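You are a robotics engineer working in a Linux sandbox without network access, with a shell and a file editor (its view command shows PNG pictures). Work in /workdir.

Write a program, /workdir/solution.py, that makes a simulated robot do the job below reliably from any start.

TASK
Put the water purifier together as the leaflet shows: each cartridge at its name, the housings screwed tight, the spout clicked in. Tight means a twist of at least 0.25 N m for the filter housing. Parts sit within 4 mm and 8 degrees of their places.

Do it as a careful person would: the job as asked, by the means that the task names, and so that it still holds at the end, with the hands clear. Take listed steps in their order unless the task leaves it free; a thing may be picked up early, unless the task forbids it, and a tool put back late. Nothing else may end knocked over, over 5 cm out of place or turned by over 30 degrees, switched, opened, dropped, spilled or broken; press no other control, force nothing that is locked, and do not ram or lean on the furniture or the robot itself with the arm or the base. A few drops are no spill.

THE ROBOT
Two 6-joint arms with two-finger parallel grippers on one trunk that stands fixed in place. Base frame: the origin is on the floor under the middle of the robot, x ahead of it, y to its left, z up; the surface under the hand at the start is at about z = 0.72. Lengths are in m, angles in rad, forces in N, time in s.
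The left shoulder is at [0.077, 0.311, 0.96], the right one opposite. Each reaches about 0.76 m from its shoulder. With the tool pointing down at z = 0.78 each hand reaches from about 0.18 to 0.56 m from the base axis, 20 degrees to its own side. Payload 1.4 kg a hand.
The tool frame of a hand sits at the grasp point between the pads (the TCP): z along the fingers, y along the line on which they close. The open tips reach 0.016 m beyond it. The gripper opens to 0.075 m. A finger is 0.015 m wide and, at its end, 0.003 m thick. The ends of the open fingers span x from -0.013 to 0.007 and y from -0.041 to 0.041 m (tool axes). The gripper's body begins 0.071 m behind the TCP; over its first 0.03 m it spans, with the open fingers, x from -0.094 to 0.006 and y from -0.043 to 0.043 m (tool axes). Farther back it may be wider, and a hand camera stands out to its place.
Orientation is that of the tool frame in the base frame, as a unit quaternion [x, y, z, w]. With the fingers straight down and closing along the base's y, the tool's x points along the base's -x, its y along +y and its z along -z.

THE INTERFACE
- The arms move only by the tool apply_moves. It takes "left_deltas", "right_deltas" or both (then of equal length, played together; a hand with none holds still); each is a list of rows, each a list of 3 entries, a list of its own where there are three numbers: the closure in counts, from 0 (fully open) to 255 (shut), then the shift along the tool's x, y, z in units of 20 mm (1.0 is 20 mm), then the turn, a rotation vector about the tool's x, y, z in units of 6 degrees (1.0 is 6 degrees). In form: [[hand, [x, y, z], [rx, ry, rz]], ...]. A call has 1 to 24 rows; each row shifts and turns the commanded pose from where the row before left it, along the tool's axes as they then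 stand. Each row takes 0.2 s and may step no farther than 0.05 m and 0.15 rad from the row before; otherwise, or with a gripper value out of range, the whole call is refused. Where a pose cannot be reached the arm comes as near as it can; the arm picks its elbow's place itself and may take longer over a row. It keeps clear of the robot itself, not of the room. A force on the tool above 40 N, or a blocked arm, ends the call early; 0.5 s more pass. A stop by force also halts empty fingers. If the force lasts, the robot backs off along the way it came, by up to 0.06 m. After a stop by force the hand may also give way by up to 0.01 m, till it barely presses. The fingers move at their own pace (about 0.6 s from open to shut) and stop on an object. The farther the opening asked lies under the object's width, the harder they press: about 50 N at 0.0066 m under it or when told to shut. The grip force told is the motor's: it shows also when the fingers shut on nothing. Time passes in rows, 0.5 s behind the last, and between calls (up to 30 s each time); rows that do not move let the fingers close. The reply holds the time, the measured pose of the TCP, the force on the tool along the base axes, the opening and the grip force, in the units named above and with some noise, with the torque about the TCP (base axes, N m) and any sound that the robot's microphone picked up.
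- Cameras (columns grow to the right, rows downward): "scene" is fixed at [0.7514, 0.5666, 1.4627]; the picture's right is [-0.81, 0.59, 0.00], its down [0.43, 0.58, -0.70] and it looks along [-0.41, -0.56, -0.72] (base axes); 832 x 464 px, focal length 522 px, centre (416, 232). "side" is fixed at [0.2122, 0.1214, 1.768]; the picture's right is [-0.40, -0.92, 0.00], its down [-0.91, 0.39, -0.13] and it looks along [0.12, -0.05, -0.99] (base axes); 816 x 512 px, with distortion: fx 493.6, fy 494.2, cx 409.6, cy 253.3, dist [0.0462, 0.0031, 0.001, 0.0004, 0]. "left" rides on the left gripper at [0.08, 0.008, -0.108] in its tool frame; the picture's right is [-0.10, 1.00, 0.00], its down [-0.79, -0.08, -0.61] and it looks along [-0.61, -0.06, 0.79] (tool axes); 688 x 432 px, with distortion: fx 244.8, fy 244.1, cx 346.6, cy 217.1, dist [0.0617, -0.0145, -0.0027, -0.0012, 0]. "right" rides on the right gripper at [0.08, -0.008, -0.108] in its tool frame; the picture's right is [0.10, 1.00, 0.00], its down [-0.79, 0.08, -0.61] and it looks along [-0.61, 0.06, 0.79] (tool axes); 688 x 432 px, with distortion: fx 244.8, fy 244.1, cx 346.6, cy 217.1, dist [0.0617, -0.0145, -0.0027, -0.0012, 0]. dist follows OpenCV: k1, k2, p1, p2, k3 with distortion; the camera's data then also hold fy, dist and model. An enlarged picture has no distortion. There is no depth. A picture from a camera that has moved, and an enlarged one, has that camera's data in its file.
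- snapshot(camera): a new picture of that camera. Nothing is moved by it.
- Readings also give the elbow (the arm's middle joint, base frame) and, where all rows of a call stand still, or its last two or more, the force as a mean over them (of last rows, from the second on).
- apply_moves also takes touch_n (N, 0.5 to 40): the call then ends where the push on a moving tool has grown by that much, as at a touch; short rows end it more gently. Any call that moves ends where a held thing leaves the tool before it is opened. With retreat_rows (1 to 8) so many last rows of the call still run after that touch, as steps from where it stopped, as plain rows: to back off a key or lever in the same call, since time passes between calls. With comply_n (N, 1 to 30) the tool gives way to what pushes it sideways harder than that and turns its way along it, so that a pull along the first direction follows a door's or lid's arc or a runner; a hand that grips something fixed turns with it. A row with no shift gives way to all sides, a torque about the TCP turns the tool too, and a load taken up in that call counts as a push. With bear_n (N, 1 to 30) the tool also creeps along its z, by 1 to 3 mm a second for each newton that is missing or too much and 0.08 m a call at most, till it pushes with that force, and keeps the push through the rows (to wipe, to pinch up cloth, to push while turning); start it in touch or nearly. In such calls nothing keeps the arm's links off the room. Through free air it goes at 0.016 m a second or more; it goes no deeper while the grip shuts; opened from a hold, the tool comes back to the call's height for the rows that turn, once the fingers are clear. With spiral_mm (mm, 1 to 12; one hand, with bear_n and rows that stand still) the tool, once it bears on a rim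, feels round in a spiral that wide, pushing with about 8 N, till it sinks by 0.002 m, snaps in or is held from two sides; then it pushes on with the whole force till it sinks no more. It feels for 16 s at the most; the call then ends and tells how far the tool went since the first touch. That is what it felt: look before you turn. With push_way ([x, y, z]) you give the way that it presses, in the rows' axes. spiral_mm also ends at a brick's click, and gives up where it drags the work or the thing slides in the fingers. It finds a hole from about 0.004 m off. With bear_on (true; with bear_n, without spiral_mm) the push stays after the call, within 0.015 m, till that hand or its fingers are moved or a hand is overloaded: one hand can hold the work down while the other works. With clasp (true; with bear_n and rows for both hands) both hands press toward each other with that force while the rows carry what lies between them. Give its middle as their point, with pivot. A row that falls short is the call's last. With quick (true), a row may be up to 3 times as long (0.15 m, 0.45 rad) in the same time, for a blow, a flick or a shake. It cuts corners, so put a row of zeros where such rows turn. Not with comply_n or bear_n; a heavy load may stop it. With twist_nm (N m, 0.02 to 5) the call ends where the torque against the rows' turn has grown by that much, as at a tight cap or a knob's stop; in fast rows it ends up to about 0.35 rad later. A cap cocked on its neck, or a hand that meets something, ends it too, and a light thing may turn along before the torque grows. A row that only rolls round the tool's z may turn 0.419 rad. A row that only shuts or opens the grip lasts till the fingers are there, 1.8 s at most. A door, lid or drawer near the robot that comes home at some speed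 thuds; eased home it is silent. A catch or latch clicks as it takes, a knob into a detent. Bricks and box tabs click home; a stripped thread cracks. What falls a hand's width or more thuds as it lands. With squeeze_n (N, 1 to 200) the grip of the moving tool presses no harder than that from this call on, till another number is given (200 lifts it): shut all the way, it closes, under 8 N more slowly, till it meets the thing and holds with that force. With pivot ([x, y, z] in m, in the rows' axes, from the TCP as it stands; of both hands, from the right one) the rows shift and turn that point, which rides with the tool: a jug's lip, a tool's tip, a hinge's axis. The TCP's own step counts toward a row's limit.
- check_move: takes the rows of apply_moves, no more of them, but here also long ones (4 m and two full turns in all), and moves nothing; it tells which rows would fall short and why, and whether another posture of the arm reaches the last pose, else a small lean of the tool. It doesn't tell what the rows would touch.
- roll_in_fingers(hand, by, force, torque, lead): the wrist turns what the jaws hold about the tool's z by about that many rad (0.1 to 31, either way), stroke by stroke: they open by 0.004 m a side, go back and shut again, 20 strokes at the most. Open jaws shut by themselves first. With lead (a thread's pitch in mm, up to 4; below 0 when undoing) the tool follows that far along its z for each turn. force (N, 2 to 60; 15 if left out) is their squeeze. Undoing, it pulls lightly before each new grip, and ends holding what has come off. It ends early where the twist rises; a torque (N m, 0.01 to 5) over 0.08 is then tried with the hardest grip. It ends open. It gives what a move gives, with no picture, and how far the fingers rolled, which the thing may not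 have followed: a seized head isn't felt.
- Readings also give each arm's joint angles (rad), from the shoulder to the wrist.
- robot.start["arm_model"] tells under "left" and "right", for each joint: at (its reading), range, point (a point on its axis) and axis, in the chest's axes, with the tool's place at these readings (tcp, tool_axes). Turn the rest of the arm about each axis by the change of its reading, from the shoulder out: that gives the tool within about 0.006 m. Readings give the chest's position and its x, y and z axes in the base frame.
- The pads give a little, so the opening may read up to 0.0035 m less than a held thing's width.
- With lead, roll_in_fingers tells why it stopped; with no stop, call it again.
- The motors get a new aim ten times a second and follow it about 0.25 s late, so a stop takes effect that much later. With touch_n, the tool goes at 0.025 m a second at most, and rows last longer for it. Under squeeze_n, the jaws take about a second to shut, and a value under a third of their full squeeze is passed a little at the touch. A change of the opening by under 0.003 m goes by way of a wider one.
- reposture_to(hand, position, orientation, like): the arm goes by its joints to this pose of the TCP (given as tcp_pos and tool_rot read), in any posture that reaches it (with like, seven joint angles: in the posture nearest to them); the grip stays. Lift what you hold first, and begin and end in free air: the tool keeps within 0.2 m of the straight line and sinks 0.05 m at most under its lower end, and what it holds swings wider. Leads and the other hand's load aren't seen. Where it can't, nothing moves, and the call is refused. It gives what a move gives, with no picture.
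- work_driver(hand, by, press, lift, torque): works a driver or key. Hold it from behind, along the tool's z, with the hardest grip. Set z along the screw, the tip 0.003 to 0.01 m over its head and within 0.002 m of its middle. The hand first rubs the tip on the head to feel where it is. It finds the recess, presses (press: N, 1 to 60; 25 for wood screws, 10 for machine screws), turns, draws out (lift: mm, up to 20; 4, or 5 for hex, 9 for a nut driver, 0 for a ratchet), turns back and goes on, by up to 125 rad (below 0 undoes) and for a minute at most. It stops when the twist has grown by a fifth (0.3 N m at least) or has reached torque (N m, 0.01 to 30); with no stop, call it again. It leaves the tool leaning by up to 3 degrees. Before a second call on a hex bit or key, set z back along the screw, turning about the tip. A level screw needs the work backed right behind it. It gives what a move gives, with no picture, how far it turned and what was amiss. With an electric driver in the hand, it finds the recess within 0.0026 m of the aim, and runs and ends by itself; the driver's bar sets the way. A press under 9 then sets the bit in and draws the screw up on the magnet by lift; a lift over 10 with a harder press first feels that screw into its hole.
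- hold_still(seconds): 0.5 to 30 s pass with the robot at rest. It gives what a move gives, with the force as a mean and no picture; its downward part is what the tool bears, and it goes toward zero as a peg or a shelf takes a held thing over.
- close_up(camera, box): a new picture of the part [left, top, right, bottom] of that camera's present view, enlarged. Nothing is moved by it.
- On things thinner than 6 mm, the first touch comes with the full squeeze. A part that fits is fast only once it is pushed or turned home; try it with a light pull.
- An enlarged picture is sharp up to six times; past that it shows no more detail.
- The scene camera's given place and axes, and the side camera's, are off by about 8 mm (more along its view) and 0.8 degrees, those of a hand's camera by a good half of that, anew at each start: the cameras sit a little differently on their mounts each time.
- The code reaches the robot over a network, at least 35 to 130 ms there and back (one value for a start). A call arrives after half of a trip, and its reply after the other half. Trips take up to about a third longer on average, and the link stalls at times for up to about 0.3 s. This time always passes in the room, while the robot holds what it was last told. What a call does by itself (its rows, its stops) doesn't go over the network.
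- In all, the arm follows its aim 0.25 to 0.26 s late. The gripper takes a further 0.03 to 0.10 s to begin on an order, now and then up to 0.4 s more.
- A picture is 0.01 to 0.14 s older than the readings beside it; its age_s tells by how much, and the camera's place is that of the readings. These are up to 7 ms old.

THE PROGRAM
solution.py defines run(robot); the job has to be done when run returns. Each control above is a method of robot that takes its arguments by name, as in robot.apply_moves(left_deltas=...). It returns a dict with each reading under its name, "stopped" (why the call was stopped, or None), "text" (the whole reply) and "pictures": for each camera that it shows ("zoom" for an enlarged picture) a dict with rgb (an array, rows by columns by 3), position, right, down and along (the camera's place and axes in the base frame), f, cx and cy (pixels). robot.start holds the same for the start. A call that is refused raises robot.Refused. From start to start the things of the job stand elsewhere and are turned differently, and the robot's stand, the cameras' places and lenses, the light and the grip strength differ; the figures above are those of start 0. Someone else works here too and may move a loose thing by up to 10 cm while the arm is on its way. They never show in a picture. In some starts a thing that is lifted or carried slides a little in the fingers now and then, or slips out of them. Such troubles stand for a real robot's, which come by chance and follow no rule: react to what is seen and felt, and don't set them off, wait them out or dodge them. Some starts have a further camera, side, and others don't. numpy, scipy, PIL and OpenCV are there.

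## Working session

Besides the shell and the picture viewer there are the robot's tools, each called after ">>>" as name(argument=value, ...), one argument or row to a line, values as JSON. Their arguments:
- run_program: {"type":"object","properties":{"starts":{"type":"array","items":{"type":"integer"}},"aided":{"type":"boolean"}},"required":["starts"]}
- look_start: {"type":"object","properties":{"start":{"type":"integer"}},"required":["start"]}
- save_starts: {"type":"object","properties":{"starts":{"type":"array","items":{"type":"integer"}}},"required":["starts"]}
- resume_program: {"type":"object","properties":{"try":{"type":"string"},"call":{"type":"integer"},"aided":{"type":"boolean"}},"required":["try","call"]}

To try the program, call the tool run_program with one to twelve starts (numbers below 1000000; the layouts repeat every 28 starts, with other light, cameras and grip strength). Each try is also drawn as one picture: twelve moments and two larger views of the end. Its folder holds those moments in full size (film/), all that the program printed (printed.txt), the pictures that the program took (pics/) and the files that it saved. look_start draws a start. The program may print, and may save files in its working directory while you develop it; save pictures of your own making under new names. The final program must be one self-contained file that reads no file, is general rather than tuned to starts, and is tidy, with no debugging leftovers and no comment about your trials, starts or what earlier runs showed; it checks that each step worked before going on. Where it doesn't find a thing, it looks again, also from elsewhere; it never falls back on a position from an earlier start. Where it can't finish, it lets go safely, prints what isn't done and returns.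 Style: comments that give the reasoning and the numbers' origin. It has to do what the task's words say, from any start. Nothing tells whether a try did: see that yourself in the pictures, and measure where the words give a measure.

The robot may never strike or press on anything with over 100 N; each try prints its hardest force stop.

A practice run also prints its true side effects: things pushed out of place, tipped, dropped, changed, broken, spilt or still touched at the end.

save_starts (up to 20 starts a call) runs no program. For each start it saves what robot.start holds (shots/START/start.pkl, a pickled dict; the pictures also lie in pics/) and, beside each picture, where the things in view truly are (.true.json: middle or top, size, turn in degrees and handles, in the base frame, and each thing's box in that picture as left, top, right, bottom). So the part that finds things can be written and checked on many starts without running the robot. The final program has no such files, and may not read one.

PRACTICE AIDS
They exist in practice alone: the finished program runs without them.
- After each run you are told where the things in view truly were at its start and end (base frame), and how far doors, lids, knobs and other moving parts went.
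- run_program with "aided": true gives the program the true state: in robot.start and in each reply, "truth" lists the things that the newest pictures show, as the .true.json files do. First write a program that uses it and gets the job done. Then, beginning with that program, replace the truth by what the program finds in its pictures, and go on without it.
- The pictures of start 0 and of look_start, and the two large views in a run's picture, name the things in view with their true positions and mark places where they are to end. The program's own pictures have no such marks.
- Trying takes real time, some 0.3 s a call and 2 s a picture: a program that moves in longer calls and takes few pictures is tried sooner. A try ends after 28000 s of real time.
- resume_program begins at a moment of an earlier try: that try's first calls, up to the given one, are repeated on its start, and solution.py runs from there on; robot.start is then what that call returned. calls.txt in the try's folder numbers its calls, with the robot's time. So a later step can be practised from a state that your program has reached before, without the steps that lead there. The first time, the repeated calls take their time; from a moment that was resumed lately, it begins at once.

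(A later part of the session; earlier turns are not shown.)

```bash
cd /workdir && cat src/30_view.py src/40_map.py
```

```text
# ---------------------------------------------------------------- fitting shapes to pictures

def sample(image, pixels):
    """Bilinear samples at an (n, m, 2) array of pixels."""
    pixels = np.asarray(pixels, np.float32)
    return cv2.remap(image, pixels[..., 0], pixels[..., 1], cv2.INTER_LINEAR, borderMode=cv2.BORDER_REPLICATE)


class Sighting:
    """A shape's pose in a camera frame, and how firmly the edges hold it there.

    For another pose, root @ difference(other, pose) + offset is the misfit in standard deviations.
    support is the share of the shape's visible edge points that found an edge; count their number.
    """

    def __init__(self, found, root, offset, support, count):
        self.pose, self.root, self.offset, self.support, self.count = found, root, offset, support, count

    def misfit(self, other):
        return self.root @ difference(other, self.pose) + self.offset


class View:
    """One picture of a hand camera."""

    def __init__(self, arm, picture):
        self.arm, self.q, self.opening = arm, arm.q, arm.opening
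        rough = np.array([picture["right"], picture["down"], picture["along"]]).T
        left, _, right = np.linalg.svd(rough)
        self.mount = inverse(forward(arm.side, self.q)[0]) @ pose(left @ right, picture["position"])
        self.f, self.centre = picture["f"], np.array([picture["cx"], picture["cy"]]) - 0.5
        # In log RGB an edge's step does not depend on the brightness or the colour of the light.
        self.image = np.log(np.asarray(picture["rgb"], np.float32) + 12)
        self.size = np.array(self.image.shape[1::-1])
        self.blurs, self.hidden, self.sightings, self.play = {}, None, [], np.zeros(6)

    def forget(self):
        """Free the picture; the sightings stay."""
        self.image = self.blurs = self.hidden = None

    def pixels(self, points):
        return self.centre + self.f * points[..., :2] / np.maximum(points[..., 2:], 1e-3)

    def blurred(self, width):
        width = max(0.7, round(2 * width) / 2)
        if width not in self.blurs:
            self.blurs[width] = cv2.GaussianBlur(self.image, (0, 0), width)
        return self.blurs[width]

    def hide_hand(self, tool, margin):
        """Mask the gripper, given the tool's pose in the camera frame and a margin in m."""
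        mask = np.zeros(self.image.shape[:2], np.uint8)
        for polygon in Fingers(self.opening).outlines():
            corners = np.clip(self.pixels(carry(tool, polygon)), -9000, 9000).round().astype(np.int32)
            cv2.fillPoly(mask, [corners], 1)
            cv2.polylines(mask, [corners], True, 1, int(2 * margin * self.f / length(tool[:3, 3])) + 3)
        self.hidden = mask > 0

    def shows(self, pixels, masked=True):
        inside = ((pixels > 3) & (pixels < self.size - 4)).all(-1)
        if not masked:
            return inside
        at = np.clip(pixels.round(), 0, self.size - 1).astype(int)
        return inside & ~self.hidden[at[..., 1], at[..., 0]]

    def outline(self, shape, at, blockers, apart=4.0):
        """The shape's visible edge points: own coordinates, pixels, picture normals, colour steps."""
        eye = inverse(at)[:3, 3]
        own, tangents, normals, steps = shape.edges(eye, apart * shape.distance(eye) / self.f)
        points = carry(at, own)
        pixels = self.pixels(points)
        along = unit(self.pixels(points + 1e-4 * tangents @ at[:3, :3].T) - pixels)
        out = self.pixels(points + 1e-4 * normals @ at[:3, :3].T) - pixels
        across = np.stack([along[:, 1], -along[:, 0]], 1)
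        across *= np.where((across * out).sum(1) < 0, -1, 1)[:, None]
        keep = self.shows(pixels, not isinstance(shape, Fingers)) & (points[:, 2] > 0.02)
        for where, solids, bore in blockers:
            back, margin = inverse(where), 0.0003 if bore else 0.0012
            keep &= ~pierces(back[:3, 3], carry(back, points), [(r + margin, a, b) for r, a, b in solids], 0, 0.99,
                             max(bore - margin, 0))
        return own[keep], pixels[keep], across[keep], steps[keep]

    def profiles(self, pixels, across, steps, reach, pitch, blur):
        """Offsets along the normals, the slope of the expected kind there, and where it peaks."""
        offsets = np.arange(-reach - pitch, reach + 1.01 * pitch, pitch)
        along = np.stack([-across[:, 1], across[:, 0]], 1)[:, None]
        spots = pixels[:, None] + offsets[:, None] * across[:, None]
        profile = sum(sample(self.blurred(blur), spots + k * along) for k in (-1.2, 0, 1.2)) / 3
        slope = (profile[:, 2:] - profile[:, :-2]) / (2 * pitch)
        score = np.where(steps.any(1)[:, None], np.einsum("nsc,nc->ns", slope, steps), np.linalg.norm(slope, axis=2))
        peak = np.zeros(score.shape, bool)
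        # Grain alone gives slopes of up to about 0.01 a pixel.
        peak[:, 1:-1] = (score[:, 1:-1] >= score[:, 2:]) & (score[:, 1:-1] > np.maximum(score[:, :-2], 0.012))
        return offsets[1:-1], score, peak

    def find_edges(self, pixels, across, steps, reach):
        """Offset along each normal to the best edge of the expected kind, and whether there is one."""
        pitch = max(0.5, reach / 10)
        offsets, score, peak = self.profiles(pixels, across, steps, reach, pitch, reach / 7)
        merit = peak * np.sqrt(np.clip(score, 0, 0.25)) * np.exp(-(offsets / reach) ** 2)
        best, row = np.clip(merit.argmax(1), 1, len(offsets) - 2), np.arange(len(pixels))
        before, top, after = score[row, best - 1], score[row, best], score[row, best + 1]
        vertex = np.clip(0.5 * (before - after) / np.minimum(before - 2 * top + after, -1e-9), -1, 1)
        return offsets[best] + pitch * vertex, merit.max(1) > 0

    def vote(self, shape, at, reach, blockers=()):
        """Shift the shape by up to reach (m), also in depth, to where most of its points have an edge.

        Faint edges count like strong ones, which tells the right one among close parallel edges.
        """
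        own, pixels, across, steps = self.outline(shape, at, blockers, 6.0)
        if len(own) < 8:
            return at
        points = carry(at, own)
        middle = points.mean(0)
        wide = reach * self.f / middle[2]
        ticks = np.linspace(-reach, reach, 1 + 2 * min(12, math.ceil(wide / 1.2)))
        grid = np.stack(np.meshgrid(ticks, ticks, np.linspace(-reach, reach, 5)), -1).reshape(-1, 3)
        shifts = grid[np.hypot(grid[:, 0], grid[:, 1]) <= reach] @ np.array([X, Y, unit(middle)])
        offsets, score, peak = self.profiles(pixels, across, steps, wide + 4, 0.5, 0.7)
        votes = cv2.GaussianBlur(peak * np.minimum(score / 0.04, 1), (9, 1), 2.0)
        index = np.clip((shifts @ self.pull(points, across).T - offsets[0]) * 2 + 0.5, 0, len(offsets) - 1)
        scores = votes[np.arange(len(own)), index.astype(int)].sum(1) * (1 - 0.1 * (shifts ** 2).sum(1) / reach ** 2)
        return shifted(at, shifts[scores.argmax()])

    def pull(self, points, across):
        """Pixels that edge points go along their normals for each metre that they are shifted."""
        return np.column_stack([across, -(across * points[:, :2]).sum(1) / points[:, 2]]) * self.f / points[:, 2:]

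    def slide(self, shape, at, reach, blockers=()):
        """Shift the shape across the picture, by up to reach (m), to where its edges fit best.

        Returns the pose and a score between -1 and 1.
        """
        _, pixels, across, steps = self.outline(shape, at, blockers, 7.0)
        if len(pixels) < 8:
            return at, 0.0
        depth = carry(at, shape.middle)[2]
        pitch = max(1.0, reach * self.f / depth / 14)
        ticks = np.arange(-14, 15) * pitch
        shifts = np.stack(np.meshgrid(ticks, ticks), -1).reshape(-1, 2)
        shifts = shifts[np.hypot(*shifts.T) <= reach * self.f / depth + 1]
        spots, image, gap = pixels + shifts[:, None], self.blurred(0.7 * pitch), across * max(1.2, pitch)
        rise = sample(image, spots + gap) - sample(image, spots - gap)
        fit = np.where(steps.any(1), np.einsum("snc,nc->sn", rise, steps), np.linalg.norm(rise, axis=2))
        scores = (np.clip(fit / 0.15, -1, 1) * self.shows(spots, not isinstance(shape, Fingers))).mean(1)
        best = scores.argmax()
        return shifted(at, np.append(shifts[best] * depth / self.f, 0)), float(scores[best])

    def fit(self, shape, guess, spread, blockers=(), reaches=(4, 3, 2, 2)):
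        """Fit the shape's pose in the camera frame. spread: 6 x 6 covariance of the guess."""
        at, prior = guess, np.zeros((7, 7))
        # A seventh unknown is how far blur and sharpening push all edges outwards (pixels).
        prior[:6, :6], prior[6, 6], swell = np.linalg.inv(spread), 1 / 0.3 ** 2, 0.0
        for reach in reaches:
            own, pixels, across, steps = self.outline(shape, at, blockers)
            if len(own) < 8:
                return None
            offsets, found = self.find_edges(pixels, across, steps, reach)
            targets = pixels + offsets[:, None] * across
            # Neighbouring edge points err alike, so many of them tell little more than 25 do.
            noise = 0.35 * math.sqrt(max(1.0, found.sum() / 25))
            for width in (reach / 2, reach / 4, reach / 4):
                points = carry(at, own)
                errors = ((self.pixels(points) - targets) * across).sum(1) + swell
                pull = self.pull(points, across)
                effect = np.column_stack([cross(points - at[:3, 3], pull), pull, np.ones(len(own))])
                weighted = effect * (found / (1 + (errors / width) ** 2) / noise ** 2)[:, None]
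                information, slope = weighted.T @ effect, weighted.T @ errors
                step = -np.linalg.solve(information + prior, slope + prior @ np.append(difference(at, guess), swell))
                at, swell, slope = nudged(at, step[:6]), swell + step[6], slope + information @ step
        link = information[:6, 6] / (information[6, 6] + prior[6, 6])
        slope = slope[:6] - link * (slope[6] + prior[6, 6] * swell)
        values, vectors = np.linalg.eigh(information[:6, :6] - np.outer(link, information[6, :6]))
        roots = np.sqrt(np.maximum(values, 1e-3))
        good = found & (np.abs(errors) < np.maximum(1.0, 0.00022 * self.f / points[:, 2]))
        return Sighting(at, roots[:, None] * vectors.T, vectors.T @ slope / roots, good.mean(), int(good.sum()))


# ---------------------------------------------------------------- self-calibration
# The hands truly lie some degrees from where the motors say. That is explained to about 0.7 mm by
# these unknowns of each arm, which are fitted together with the poses of all that is seen.

OFFSETS, SAG, MOUNT, CAMERA = slice(0, 6), slice(6, 12), slice(12, 18), slice(18, 24)
ERROR_SPREAD = np.array([0.04] * 6                              # zero points of the joints
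                        + [1e-6, 0.003, 0.003, 0.01, 0.01, 1e-6]  # sag of the gears, rad per N m
                        + [0.01] * 3 + [0.007] * 3               # pose of the shoulder
                        + [0.006] * 3 + [0.005] * 3)             # pose of the camera on the hand
# What is left differs from picture to picture: play in the joints (rad).
PLAY = np.array([0.0015, 0.0015, 0.0015, 0.002, 0.002, 0.002])


def gravity_torque(side, q):
    """From rough link masses (kg); the fitted sag makes up for their error."""
    tool, origins, axes = forward(side, q)
    centres = np.concatenate([(origins[..., 1:5, :] + origins[..., 2:6, :]) / 2, carry(tool, [[-0.04, 0, -0.11]])], -2)
    masses = np.array([1.2, 1.0, 0.45, 0.4, 0.6]) * (np.arange(1, 6) >= np.arange(6)[:, None])
    levers = masses @ centres - masses.sum(1)[:, None] * origins
    return (cross(levers, -9.81 * Z) * axes).sum(-1)


def lever_effect(lever):
    """How a step about one point (turn, shift) shows as a step about a point that far from it."""
    effect = np.eye(6)
    effect[3:, :3] = cross(lever, np.eye(3))
    return effect


def both(rot):
    return np.kron(np.eye(2), rot)


class Landmark:
    """A thing for as long as it stays put. spread: of its first guess, turn and shift in the room."""

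    def __init__(self, guess, spread):
        self.pose, self.guess, self.root = guess, guess, np.linalg.cholesky(np.linalg.inv(spread)).T
        self.spread = spread


class Map:
    """Errors of the arms and poses of the things, by least squares over all sightings."""

    def __init__(self):
        self.errors = {side: np.zeros(24) for side in SIDE.values()}
        self.spread = {side: np.diag(ERROR_SPREAD ** 2) for side in SIDE.values()}
        self.play = {side: np.zeros(6) for side in SIDE.values()}
        self.views, self.fingers = [], {}

    def mount(self, side):
        step = self.errors[side][MOUNT]
        return nudged(pose(at=shoulder(side)), step) @ pose(at=-shoulder(side))

    def true_joints(self, side, q, play):
        errors = self.errors[side]
        return q + errors[OFFSETS] + errors[SAG] * gravity_torque(side, q) + play

    def tool(self, side, q, play=None):
        """True pose of the tool at these readings; the newest picture tells the joints' play."""
        play = self.play[side] if play is None else play
        return self.mount(side) @ forward(side, self.true_joints(side, q, play))[0]

    def joints(self, side, tool):
        """The readings at which the tool truly has this pose."""
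        true = backward(side, inverse(self.mount(side)) @ tool)
        rough = true - self.errors[side][OFFSETS]
        return rough + true - self.true_joints(side, rough, self.play[side])

    def on_hand(self, view):
        """Pose of the view's camera in the tool frame."""
        return nudged(view.mount, self.errors[view.arm.side][CAMERA])

    def camera(self, view):
        return self.tool(view.arm.side, view.q, view.play) @ self.on_hand(view)

    def camera_effect(self, view, play):
        """The camera's pose, and its step (about its own place) for each error and for play."""
        side = view.arm.side
        mount, on_hand = self.mount(side), self.on_hand(view)
        true = self.true_joints(side, view.q, play)
        tool = forward(side, true)[0]
        camera = mount @ tool @ on_hand
        joints = both(mount[:3, :3]) @ jacobian(side, true, (tool @ on_hand)[:3, 3])
        effect = np.hstack([joints, joints * gravity_torque(side, view.q),
                            lever_effect(camera[:3, 3] - carry(mount, shoulder(side))), both((mount @ tool)[:3, :3])])
        return camera, effect, joints * PLAY

    def expect(self, view, at, spread):
        """Pose and covariance in the view's camera frame of what has this pose in the room."""
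        camera, effect, play = self.camera_effect(view, view.play)
        own = play @ play.T
        if not view.sightings:
            own = own + effect @ self.spread[view.arm.side] @ effect.T
        lever, into = lever_effect(at[:3, 3] - camera[:3, 3]), both(camera[:3, :3].T)
        return inverse(camera) @ at, into @ (lever @ own @ lever.T + spread) @ into.T

    def add(self, view, landmark, sighting):
        if view not in self.views:
            self.views.append(view)
        view.sightings.append((landmark, sighting))

    def equations(self, view, columns, width):
        """Misfits of a view's sightings, their slopes, and the slopes for the view's own play."""
        camera, effect, play = self.camera_effect(view, view.play)
        back, into, first = inverse(camera), both(camera[:3, :3].T), columns[view.arm.side]
        blocks = []
        for landmark, sighting in view.sightings:
            misfit = sighting.misfit(back @ landmark.pose)
            direct = sighting.root @ into
            moved = -direct @ lever_effect(landmark.pose[:3, 3] - camera[:3, 3])
            slopes = np.zeros((6, width))
            slopes[:, first:first + 24] = moved @ effect
            slopes[:, columns[landmark]:columns[landmark] + 6] = direct
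            blocks.append(np.column_stack([misfit - moved @ play @ (view.play / PLAY), moved @ play, slopes]))
        block = np.vstack(blocks)
        return block[:, 0], block[:, 1:7], block[:, 7:]

    def solve(self, rounds=1):
        landmarks = list(dict.fromkeys(mark for view in self.views for mark, _ in view.sightings))
        columns = {1: 0, -1: 24, **{mark: 48 + 6 * k for k, mark in enumerate(landmarks)}}
        width = 48 + 6 * len(landmarks)
        for _ in range(rounds):
            known, pull = np.zeros((width, width)), np.zeros(width)
            priors = [(columns[side], np.diag(1 / ERROR_SPREAD), errors / ERROR_SPREAD)
                      for side, errors in self.errors.items()]
            priors += [(columns[mark], mark.root, mark.root @ difference(mark.pose, mark.guess)) for mark in landmarks]
            for side, (view, sighting) in self.fingers.items():
                on_hand = self.on_hand(view)
                slopes = -sighting.root @ both(on_hand[:3, :3].T) @ lever_effect(-on_hand[:3, 3])
                priors.append((columns[side] + CAMERA.start, slopes, sighting.misfit(inverse(on_hand))))
            for first, slopes, misfit in priors:
                span = slice(first, first + slopes.shape[1])
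                known[span, span] += slopes.T @ slopes
                pull[span] += slopes.T @ misfit
            blocks = []
            for view in self.views:
                misfit, play, slopes = self.equations(view, columns, width)
                used = np.flatnonzero(slopes.any(0))
                blocks.append((misfit, play, slopes[:, used], used, np.ones(len(misfit))))
            # Reweighting keeps a false fit, or a thing that was moved meanwhile, from bending the rest.
            for _ in range(3):
                total, push, gains = known.copy(), pull.copy(), []
                for misfit, play, slopes, used, weights in blocks:
                    gain = np.linalg.solve(play.T * weights @ play + np.eye(6), play.T * weights)
                    firm = np.diag(weights) - (weights[:, None] * play) @ gain
                    total[np.ix_(used, used)] += slopes.T @ firm @ slopes
                    push[used] += slopes.T @ firm @ misfit
                    gains.append(gain)
                step = -np.linalg.solve(total, push)
                for view, gain, (misfit, play, slopes, used, weights) in zip(self.views, gains, blocks):
                    left = misfit + slopes @ step[used]
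                    slack = -gain @ left
                    view.play = slack * PLAY
                    view.misfits = np.linalg.norm((left + play @ slack).reshape(-1, 6), axis=1)
                    weights[:] = np.repeat(1 / (1 + (view.misfits / 5) ** 2), 6)
            for side in self.errors:
                self.errors[side] += step[columns[side]:columns[side] + 24]
            for mark in landmarks:
                mark.pose = nudged(mark.pose, step[columns[mark]:columns[mark] + 6])
        # Only errors relative to what was seen matter, so hold the best known landmark fixed.
        most = max(landmarks, key=lambda mark: total[columns[mark] + 3, columns[mark] + 3])
        total[np.arange(6) + columns[most], np.arange(6) + columns[most]] *= 100
        spread = np.linalg.inv(total)
        for side in self.errors:
            self.spread[side] = spread[columns[side]:columns[side] + 24, columns[side]:columns[side] + 24]
        for mark in landmarks:
            mark.spread = spread[columns[mark]:columns[mark] + 6, columns[mark]:columns[mark] + 6]
        for view in self.views:
            self.play[view.arm.side] = view.play
```

```bash
cd /workdir && cat src/50_find.py src/60_room.py src/70_parts.py
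```

```text
# ---------------------------------------------------------------- finding things

def spread_of(turns, shifts):
    return np.diag(np.concatenate([np.ones(3) * turns, np.ones(3) * shifts]) ** 2)


class Grid:
    """The part of the table that the arms can reach, as a raster with x down the rows."""

    def __init__(self, pitch):
        self.pitch = pitch
        self.x, self.y = np.meshgrid(np.arange(0.1, 0.8, pitch), np.arange(-0.72, 0.72, pitch), indexing="ij")

    def warp(self, view, camera, image, height):
        """The picture as it would lie on a level plane, and where that plane is in view."""
        points = carry(inverse(camera), np.stack([self.x, self.y, np.full_like(self.x, height)], -1))
        pixels = view.pixels(points)
        return sample(image, pixels), view.shows(pixels) & (points[..., 2] > 0.05)

    def box(self, half_length, half_width, yaw, reach):
        ticks = np.arange(-math.ceil(reach / self.pitch), math.ceil(reach / self.pitch) + 1) * self.pitch
        x, y = np.meshgrid(ticks, ticks, indexing="ij")
        along, across = x * math.cos(yaw) + y * math.sin(yaw), y * math.cos(yaw) - x * math.sin(yaw)
        return ((abs(along) <= half_length) & (abs(across) <= half_width)).astype(np.float32)

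    def peaks(self, scores, count, apart):
        """Best (score, layer, x, y) of a stack of score maps."""
        best, layer = scores.max(0), scores.argmax(0)
        for _ in range(count):
            at = np.unravel_index(best.argmax(), best.shape)
            yield float(best[at]), layer[at], self.x[at], self.y[at]
            best[np.hypot(self.x - self.x[at], self.y - self.y[at]) < apart] = -9


def wood_colour(view, camera):
    """The table top fills most of the middle of the work space."""
    grid = Grid(0.012)
    colours, seen = grid.warp(view, camera, view.image, TABLE)
    seen &= (abs(grid.x - 0.4) < 0.2) & (abs(grid.y) < 0.5)
    colours = colours[seen] if seen.sum() > 50 else view.image[~view.hidden]
    # Boards, shadows and parts are darker than the wood; of the rest the base is the bluer part.
    colours = colours[colours[:, 0] >= np.percentile(colours[:, 0], 45)]
    tint = colours[:, 2] - colours[:, 0]
    return np.median(colours[tint <= np.percentile(tint, 60)], 0)


def search_base(view, camera):
    """Find the base with the camera's pose known only to some degrees: a white oblong on wood,
    confirmed by the edges of its necks and labels. Returns a sighting or None."""
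    grid = Grid(0.008)
    colours, seen = grid.warp(view, camera, view.blurred(2) - wood_colour(view, camera).astype(np.float32),
                              TABLE + BASE.top)
    white = np.minimum((colours[..., 2] - colours[..., 0] - 0.1) / 0.08, (colours[..., 1] + 0.3) / 0.15)
    white = (np.clip(white, -1, 1) * seen).astype(np.float32)
    yaws, scores = np.arange(0, math.pi, math.pi / 18), []
    for yaw in yaws:
        inside = grid.box(0.135, 0.05, yaw, 0.19)
        around = grid.box(0.175, 0.09, yaw, 0.19) - grid.box(0.15, 0.065, yaw, 0.19)
        kernel = inside / inside.sum() - around / around.sum()
        scores.append(cv2.filter2D(white, -1, kernel, borderType=cv2.BORDER_CONSTANT))
    back = inverse(camera)
    for score, layer, x, y in grid.peaks(np.array(scores), 3, 0.06):
        if score < 0.5:
            break
        tried = []
        for twist, scale in itertools.product(np.add.outer([0, math.pi], [-0.11, 0, 0.11]).ravel(), (0.94, 1, 1.06)):
            at = back @ upright(x, y, TABLE, yaws[layer] + twist)
            tried.append(view.slide(BASE, shifted(at, at[:3, 3] * (scale - 1)), 0.035))
        fits = [view.fit(BASE, at, spread_of(0.08, 0.03), reaches=(12, 9, 7, 5, 4, 2.5, 2))
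                for at, _ in sorted(tried, key=lambda one: -one[1])[:3]]
        fits = [fit for fit in fits if fit and fit.support > 0.82 and fit.count > 90]
        if fits:
            return max(fits, key=lambda fit: fit.count)
    return None


# ---------------------------------------------------------------- keeping clear
# The arm and what it holds are balls (x, y, z, radius); the room is made of blocks.

# y is how far a finger's outer face lies from its pad.
FINGER_BALLS = np.array([[0.002, 0.003, 0.0115, 0.0042], [-0.002, 0.004, 0.004, 0.008], [-0.005, 0.007, -0.008, 0.011],
                         [-0.006, 0.014, -0.026, 0.012], [-0.025, 0.012, -0.026, 0.012], [-0.008, 0.028, -0.05, 0.016],
                         [-0.035, 0.028, -0.05, 0.016], [-0.066, 0.03, -0.064, 0.022]])
BODY_BALLS = np.array([[x, y * way, z, radius] for way in (-1, 1) for x, y, z, radius in (
    (-0.018, 0.022, -0.09, 0.026), (-0.07, 0.022, -0.09, 0.026), (-0.044, 0.032, -0.112, 0.034))]
    + [[-0.044, 0, -0.166, 0.038], [0.04, 0, -0.125, 0.022], [0.083, 0, -0.113, 0.024]])
TIPS = slice(0, 6)

# The robot's own platform and shoulders, as check_move shows them.
TRUNK = [block(upright(0, 0, 0), 0.15, 0.4, 0.5, 0.858), block(upright(0, 0, 0), 0.05, 0.1, 0.5, 1.6)] + [
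    block(upright(0.06, 0.3 * side, 0), 0, 0, 0.5, 1.01, 0.05) for side in SIDE.values()]


def hand_balls(opening):
    fingers = FINGER_BALLS.copy()
    fingers[:, 1] += opening / 2 - fingers[:, 3]
    return np.vstack([np.stack([fingers, fingers * [1, -1, 1, 1]], 1).reshape(-1, 4), BODY_BALLS])


def moved_balls(frame, balls):
    return np.column_stack([carry(frame, balls[:, :3]), balls[:, 3]])


def arm_balls(chart, side, q, on_tool):
    """Centres and radii of the balls on the tool, then of the forearm, for a stack of joint readings."""
    tool, origins, _ = forward(side, q + chart.errors[side][OFFSETS])
    elbow, cuff = origins[..., 2:3, :], origins[..., 3:4, :]
    forearm = cuff + np.linspace(0, 0.8, 5)[:, None] * (elbow - cuff)
    centres = np.concatenate([carry(chart.tool(side, q), on_tool[:, :3]), carry(chart.mount(side), forearm)], -2)
    return centres, np.append(on_tool[:, 3], [0.04] * 5)


def gaps(centres, radii, blocks, most=0.05):
    """Distance of each ball from the nearest block, up to most."""
    points = centres.reshape(-1, 3)
    least = np.full(len(points), most + np.max(radii))
    low, high = points.min(0) - least[0], points.max(0) + least[0]
    for frame, (half_x, half_y, bottom, top, radius) in blocks:
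        middle = carry(frame, Z * (bottom + top) / 2)
        extent = np.abs(frame[:3, :3]) @ [half_x + radius, half_y + radius, (top - bottom) / 2]
        if (middle + extent > low).all() and (middle - extent < high).all():
            x, y, z = np.abs((points - middle) @ frame[:3, :3]).T
            out = np.hypot(np.maximum(x - half_x, 0), np.maximum(y - half_y, 0)) - radius
            over = z - (top - bottom) / 2
            apart = np.where((out > 0) & (over > 0), np.hypot(out, over), np.maximum(out, over))
            least = np.minimum(least, apart)
    return np.minimum(least.reshape(centres.shape[:-1]) - radii, most)


def find_way(clearance, start, goal, margin=0.022):
    """Joint vectors that lead from start to goal with the margin kept, except close to both ends.

    Searches a random road map, and checks a road only when it lies on the shortest way.
    """
    levers = np.array([0.4, 0.4, 0.35, 0.25, 0.2, 0.08])
    ends = np.array([start, goal])
    at_ends = clearance(ends) - 0.003

    def clear(q):
        away = np.linalg.norm((q[:, None] - ends) * levers, axis=2)
        return clearance(q) > np.minimum(margin, (at_ends + 0.15 * away).min(1))

    def passable(a, b):
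        return clear(np.linspace(a, b, 3 + int(length((b - a) * levers) / 0.015))).all()

    if passable(start, goal):
        return [goal]
    dice = np.random.default_rng(0)
    for count, scatter in ((120, 0.2), (300, 0.4)):
        share = np.clip(dice.uniform(-0.4, 1.4, (count, 1)), 0, 1)
        # Leaning the shoulder back raises the hand, which is where the room is.
        nodes = start + share * (goal - start) + dice.normal(0, scatter, (count, 6)) - [0, 0.2, 0, 0, 0, 0]
        nodes = np.clip(nodes, LOW + 0.08, HIGH - 0.08)
        nodes = np.vstack([ends, nodes[clear(nodes)]])
        apart = np.linalg.norm((nodes[:, None] - nodes) * levers, axis=2)
        queue, reached = [(apart[0, k] + apart[k, 1], apart[0, k], k, [0]) for k in range(2, len(nodes))], {0}
        heapq.heapify(queue)
        for _ in range(8 * count):
            if not queue:
                break
            _, gone, node, before = heapq.heappop(queue)
            if node in reached or not passable(nodes[before[-1]], nodes[node]):
                continue
            if passable(nodes[node], goal):
                return list(nodes[before[1:] + [node, 1]])
            reached.add(node)
            for k in np.argsort(apart[node] + apart[1] + 9 * np.isin(np.arange(len(nodes)), [1, *reached]))[:25]:
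                # Each further corner counts as 5 cm of way.
                further = gone + apart[node, k] + 0.05
                heapq.heappush(queue, (further + apart[k, 1], further, k, before + [node]))
    raise Trouble("no clear way for the arm")


# ---------------------------------------------------------------- the parts and how they are held

TIP_CORNERS = np.array([[0.006, 0, 0.0155], [-0.0023, 0, 0.0156], [-0.0122, 0, 0.0069]])
SPINS = pose(about_z(np.radians(np.arange(0, 360, 15))))


class Grip:
    """Holds are poses of the tool in the part's frame. The hand leans about the line on which the
    fingers close; a lean of 10 to 25 degrees lets the camera see the foot of the part best."""

    def __init__(self, width, squeeze, stand_off, pad, heights, leans, spins=(0,), by_tips=False):
        self.width, self.squeeze, self.stand_off, self.pad = width, squeeze, stand_off, pad
        holds, self.leans, self.costs = [], [], []
        for (rank, height), lean, spin in itertools.product(enumerate(heights), np.radians(leans), np.radians(spins)):
            rot = hand_axes(spin, lean)
            lowest = ((TIP_CORNERS - pad) @ rot[2]).min() if by_tips else 0
            holds.append(pose(rot, Z * (height - lowest) - rot @ pad))
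            self.leans.append(lean)
            self.costs.append(0.1 * rank + 2 * max(0, 0.15 - lean) + 2.5 * max(0, lean - 0.42))
        self.holds, self.leans, self.costs = np.array(holds), np.array(self.leans), np.array(self.costs)


LEANS = [-90, -75, -60, -45, -30, -15, 0, 10, 20, 30, 40, 50, 60, 75, 90]
RING_GRIP = Grip(0.055, 45, 0.03, np.array([0.001, 0, 0.012]), [-0.001], [0, 10, 20, 30, 40], by_tips=True)
PLUG_GRIP = Grip(0.015, 20, 0.035, np.array([0, 0, 0.009]), [0.0162], LEANS[3:-2], by_tips=True)
CARTRIDGE_GRIP = Grip(0.0346, 25, 0.055, np.array([-0.004, 0, -0.001]), [0.075, 0.055], LEANS)
HOUSING_GRIP = Grip(0.0512, 30, 0.065, np.array([-0.004, 0, -0.001]), [0.108, 0.085], LEANS)
SPOUT_GRIP = Grip(0.008, 50, 0.075, np.array([-0.004, 0, -0.001]), [0.152], [0, 10, 20, 30, 40, 50],
                  [-120, -105, -90, -75, -60, 60, 75, 90, 105, 120])


class Part:
    """A part lies about (mark), is in a hand (holder, in_hand), or has been fitted (seat)."""

    def __init__(self, name, shape, grip=None):
        self.name, self.shape, self.grip = name, shape, grip
        self.mark = self.holder = self.in_hand = self.seat = None


def ease(room, gap):
    """Cost of a posture from its room to the joint limits (rad) and to other things (m)."""
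    return np.where((room > 0.07) & (gap > 0), 0.03 / np.maximum(room - 0.04, 1e-3) + 0.004 / (np.abs(gap) + 0.002), np.inf)
```

```bash
cd /workdir && cat src/80_job.py
```

```text
# ---------------------------------------------------------------- seeing

class Eyes:
    """Keeps track of where the base and the parts are."""

    def __init__(self, link):
        self.link, self.chart = link, Map()
        self.arms = [Arm(link, name) for name in SIDE]
        self.lenses = {arm: View(arm, link.readings["pictures"][arm.name]) for arm in self.arms}
        self.base = Part("base", BASE)
        self.parts = [Part("seal ring", RING, RING_GRIP) for _ in range(3)]
        self.parts += [Part(name + " cartridge", shape, CARTRIDGE_GRIP) for name, shape in CARTRIDGES.items()]
        self.parts += [Part("end plug", PLUG, PLUG_GRIP) for _ in range(3)]
        self.parts += [Part("housing", HOUSING, HOUSING_GRIP) for _ in range(3)]
        self.parts.append(Part("spout", SPOUT, SPOUT_GRIP))
        self.fixtures = []

    def tool(self, arm):
        return self.chart.tool(arm.side, arm.q)

    def where(self, part):
        if part.holder:
            return self.tool(part.holder) @ part.in_hand
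        if part.mark:
            return part.mark.pose
        return None if part.seat is None else self.base.mark.pose @ part.seat

    def known(self, *but):
        """The things whose place is known, with their poses."""
        placed = [(part, self.where(part)) for part in [self.base] + self.parts if part not in but]
        return [(part, at) for part, at in placed if at is not None]

    def picture(self, arm, points=None):
        """An enlarged picture that takes in these points of the room, or all but the lens's rim."""
        lens = self.lenses[arm]
        size, middle = lens.size * 0.884, lens.size * [0.5, 0.442]
        if points is not None:
            pixels = lens.pixels(carry(inverse(self.tool(arm) @ self.chart.on_hand(lens)), points))
            low, high = np.clip(pixels.min(0) - 12, 0, lens.size), np.clip(pixels.max(0) + 12, 0, lens.size)
            size = lens.size * np.clip(((high - low) / lens.size).max(), 0.22, 0.884)
            middle = np.clip((low + high) / 2, size / 2, lens.size - size / 2)
        box = [int(edge) for edge in (*(middle - size / 2), *(middle + size / 2))]
        view = View(arm, self.link.call("close_up", camera=arm.name, box=box)["pictures"]["zoom"])
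        view.hide_hand(inverse(self.chart.on_hand(view)), 0.0015 if self.chart.fingers else 0.007)
        return view

    def screens(self, view, *but):
        back = inverse(self.chart.camera(view))
        return [screen for part, at in self.known(*but) for screen in part.shape.screens(back @ at)]

    def sight(self, view, part, at, spread, slip=0.008):
        """Fit a part near the pose where it is expected in the camera frame, or return None."""
        screens = self.screens(view, part)
        best = None
        for attempt in range(3):
            start = at if attempt == 0 else best.pose if attempt == 2 and best else view.slide(
                part.shape, at, slip, screens)[0]
            fit = view.fit(part.shape, view.vote(part.shape, start, (0.003, 0.003, 0.006)[attempt], screens), spread, screens)
            if fit and fit.count >= 14 and fit.support > (best.support if best else 0):
                best = fit
                if fit.support > 0.85:
                    break
        return best if best and best.support > 0.65 else None

    def observe(self, view, part):
        """Add what the view shows of a thing that lies about; if it has moved, start it afresh."""
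        mark = part.mark
        at, spread = self.chart.expect(view, mark.pose, mark.spread)
        _, loose = self.chart.expect(view, mark.pose, mark.spread + spread_of(0.03, 0.003))
        sighting = self.sight(view, part, at, loose)
        note("observe", part.name, sighting and (round(sighting.support, 2), sighting.count), view=view,
             shape=part.shape, at=sighting.pose if sighting else at, screens=self.screens(view, part))
        if sighting is None:
            return False
        misfit = sighting.misfit(at)
        surprise = math.sqrt(misfit @ np.linalg.solve(sighting.root @ spread @ sighting.root.T + np.eye(6), misfit))
        note("  surprise", round(surprise, 1), "shift", (sighting.pose[:3, 3] - at[:3, 3]) * 1e3)
        if surprise > 6:
            part.mark = resting(part.shape, mark.pose, 0.01)
        self.chart.add(view, part.mark, sighting)
        return True

    def observe_held(self, view, part):
        on_hand = self.chart.on_hand(view)
        into = both(on_hand[:3, :3].T)
        # The pads fix the part's axis between them; along them it may slide and pivot.
        pivot = lever_effect(part.in_hand[:3, 3] - part.grip.pad)
        spread = into @ pivot @ spread_of([0.01, 0.06, 0.02], [0.002, 0.0006, 0.002]) @ pivot.T @ into.T
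        sighting = None
        for pivoted in (0, 0.12, -0.12, 0.25, -0.25):
            at = inverse(on_hand) @ pose(about_y(pivoted), part.grip.pad) @ shifted(part.in_hand, -part.grip.pad)
            fit = self.sight(view, part, at, spread)
            if fit and (sighting is None or fit.support > sighting.support):
                sighting = fit
            if sighting and sighting.support > 0.8:
                break
        note("held", part.name, sighting and (round(sighting.support, 2), sighting.count,
             difference(on_hand @ sighting.pose, part.in_hand) * 1e3), view=view,
             shape=part.shape, at=sighting.pose if sighting else at, screens=self.screens(view, part))
        if sighting:
            part.in_hand = on_hand @ sighting.pose
        return sighting is not None

    def look(self, arm, points, things):
        """Take a picture of the points and bring these things up to date. Returns those seen."""
        view = self.picture(arm, points)
        seen = [part for part in things if part.holder and self.observe_held(view, part)]
        seen += [part for part in things if part.mark and self.observe(view, part)]
        if view.sightings:
            self.chart.solve()
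        view.forget()
        return seen


def resting(shape, at, doubt):
    """A landmark for a thing that rests near this pose, doubt (m) being how far off it may be."""
    if shape is BASE:
        return Landmark(upright(at[0, 3], at[1, 3], TABLE, heading(at[:3, 0])),
                        spread_of([0.0005, 0.0005, 0.2], [doubt, doubt, 0.0002]))
    if at[2, 2] > 0.98:
        return Landmark(pose(swing(at[:3, 2], Z) @ at[:3, :3], at[:3, 3]),
                        spread_of([0.015, 0.015, 0.2], [doubt, doubt, 0.004]))
    return Landmark(at, spread_of(0.1, [doubt, doubt, 0.005]))


def corners(shape, at, margin=0.0):
    """Points that span a shape."""
    balls = moved_balls(at, shape.balls())
    return np.vstack([balls[:, :3] + way * (balls[:, 3:] + margin) for way in np.vstack([np.eye(3), -np.eye(3)])])


# ---------------------------------------------------------------- moving

class Hands(Eyes):
    """Takes the hands to things without touching others."""

    def obstacles(self, arm, *but):
        blocks = self.fixtures + [one for part, at in self.known(*but) if part.holder is not arm
                                  for one in part.shape.blocks(at)]
        for other in self.arms:
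            if other is not arm:
                centres, radii = arm_balls(self.chart, other.side, other.q, np.array([[-0.02, 0, -0.03, 0.065],
                                                                                     [-0.005, 0, -0.11, 0.1]]))
                blocks += [block(pose(at=at), 0, 0, -radius, radius, radius) for at, radius in zip(centres, radii)]
        return blocks

    def held_by(self, arm):
        return next((part for part in self.parts if part.holder is arm), None)

    def clearance(self, arm, q, on_tool, blocks):
        """Least gap for each of a stack of joint readings; the boards count as a floor."""
        centres, radii = arm_balls(self.chart, arm.side, q, on_tool)
        floor = np.full(len(radii), TABLE + 0.024)
        floor[:2 * len(FINGER_BALLS)] = floor[2 * len(FINGER_BALLS) + len(BODY_BALLS):] = TABLE
        least = np.minimum(gaps(centres, radii, blocks), centres[..., 2] - radii - floor).min(-1)
        return np.minimum(least, gaps(centres[..., :-4, :], radii[:-4], TRUNK).min(-1))

    def travel(self, arm, goal, opening=None):
        """Go to a tool pose through free air."""
        held = self.held_by(arm)
        on_tool = hand_balls(max(arm.opening, opening or 0))
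        if held:
            on_tool = np.vstack([on_tool, moved_balls(held.in_hand, held.shape.balls())])
        blocks = self.obstacles(arm)
        way = find_way(lambda q: self.clearance(arm, q, on_tool, blocks), arm.q, self.chart.joints(arm.side, goal))
        note("travel", arm.name, len(way), goal[:3, 3])
        if opening is not None:
            arm.ask_opening(opening)
        arm.follow(way, rest=2)

    def glide(self, arm, goals, pace=0.012, **options):
        """Go to a tool pose, or through a stack of them, along straight lines."""
        tools = [self.tool(arm)]
        for goal in np.reshape(goals, (-1, 4, 4)):
            start, step = tools[-1], difference(goal, tools[-1])
            count = 1 + int(max(length(step[3:]) / 0.02, length(step[:3]) / 0.1))
            tools += [nudged(start, step * (k + 1) / count) for k in range(count)]
        path = self.chart.joints(arm.side, np.array(tools[1:]))
        if leeway(path).min() < 0:
            raise Trouble("a place is out of reach")
        arm.follow(list(path), pace, **options)

    def settle(self, arm, goal, point, way, tolerance):
        """Bring a point of the tool exactly to where the goal pose has it."""
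        q = self.chart.joints(arm.side, goal)
        before = carry(self.tool(arm), point) - carry(goal, point)
        calls = len(self.link.robot.log)
        arm.settle(q, point, way, tolerance)
        note("settle", before * 1e3, "->", (carry(self.tool(arm), point) - carry(goal, point)) * 1e3,
             np.degrees(difference(self.tool(arm), goal)[:3]), len(self.link.robot.log) - calls)

    def options(self, arm, part, at, rise, holds):
        """For each hold, the cost and the tool pose of the best way to have the part at this pose:
        the open hand must get there along its fingers, and the part straight up by rise."""
        spins = SPINS[:1] if part.shape is SPOUT else SPINS
        tools = at @ spins @ holds[:, None]
        back = tools[..., :3, 2] * -part.grip.stand_off
        q = self.chart.joints(arm.side, np.array([shifted(tools, by) for by in (
            0, back / 2, back, Z * rise / 2, Z * rise)]))
        room, gap = leeway(q).min(0), np.zeros(tools.shape[:2])
        near = room > 0.07
        if near.any():
            on_tool = hand_balls(part.grip.width + 0.008)
            # What the part goes onto is no wider than the part, so it is not in the fingers' way.
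            blocks = [(frame, sizes) for frame, sizes in self.obstacles(arm, part)
                      if sizes[0] or length((frame - at)[:2, 3]) > 0.008]
            gap[near] = self.clearance(arm, q[:, near], on_tool, blocks).min(0)
        costs = ease(room, gap) + (0.25 * (q[..., 4] - math.pi / 2) ** 2 + 0.03 * q[..., 5] ** 2).max(0)
        best = costs.argmin(1)
        return costs.min(1), tools[np.arange(len(holds)), best]

    def pick(self, arm, part, tool):
        """Grasp a part with the tool at about this pose, and lift it."""
        grip = part.grip
        hold = inverse(part.mark.pose) @ tool
        self.travel(arm, tool @ pose(at=-Z * grip.stand_off), grip.width + 0.016)
        if part not in self.look(arm, corners(part.shape, part.mark.pose, 0.03), [part]):
            raise Trouble(f"the {part.name} is not where it was")
        tool = part.mark.pose @ hold
        self.glide(arm, tool @ pose(at=-Z * 0.012))
        self.glide(arm, tool, 0.004, rest=2)
        self.settle(arm, tool, np.zeros(3), tool[:3, 2], 0.001)
        arm.set_opening(0, grip.squeeze)
        note("gripped", arm.opening, arm.reading("finger_force"), difference(self.tool(arm), tool) * 1e3)
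        if abs(arm.opening - grip.width + 0.001) > 0.0035:
            raise Trouble(f"the fingers missed the {part.name}")
        part.in_hand = inverse(self.tool(arm)) @ part.mark.pose
        part.holder, part.mark = arm, None
        part.in_hand[1, 3] -= carry(part.in_hand, Z * hold[2, 3])[1]
        self.glide(arm, shifted(self.tool(arm), Z * 0.04))

    def over(self, part, target, height):
        """The tool pose that has the held part on the target's axis, this high above it."""
        now = self.where(part)
        rot = target[:3, :3] if part.shape is SPOUT else swing(now[:3, 2], target[:3, 2]) @ now[:3, :3]
        return pose(rot, carry(target, Z * height)) @ inverse(part.in_hand)
```

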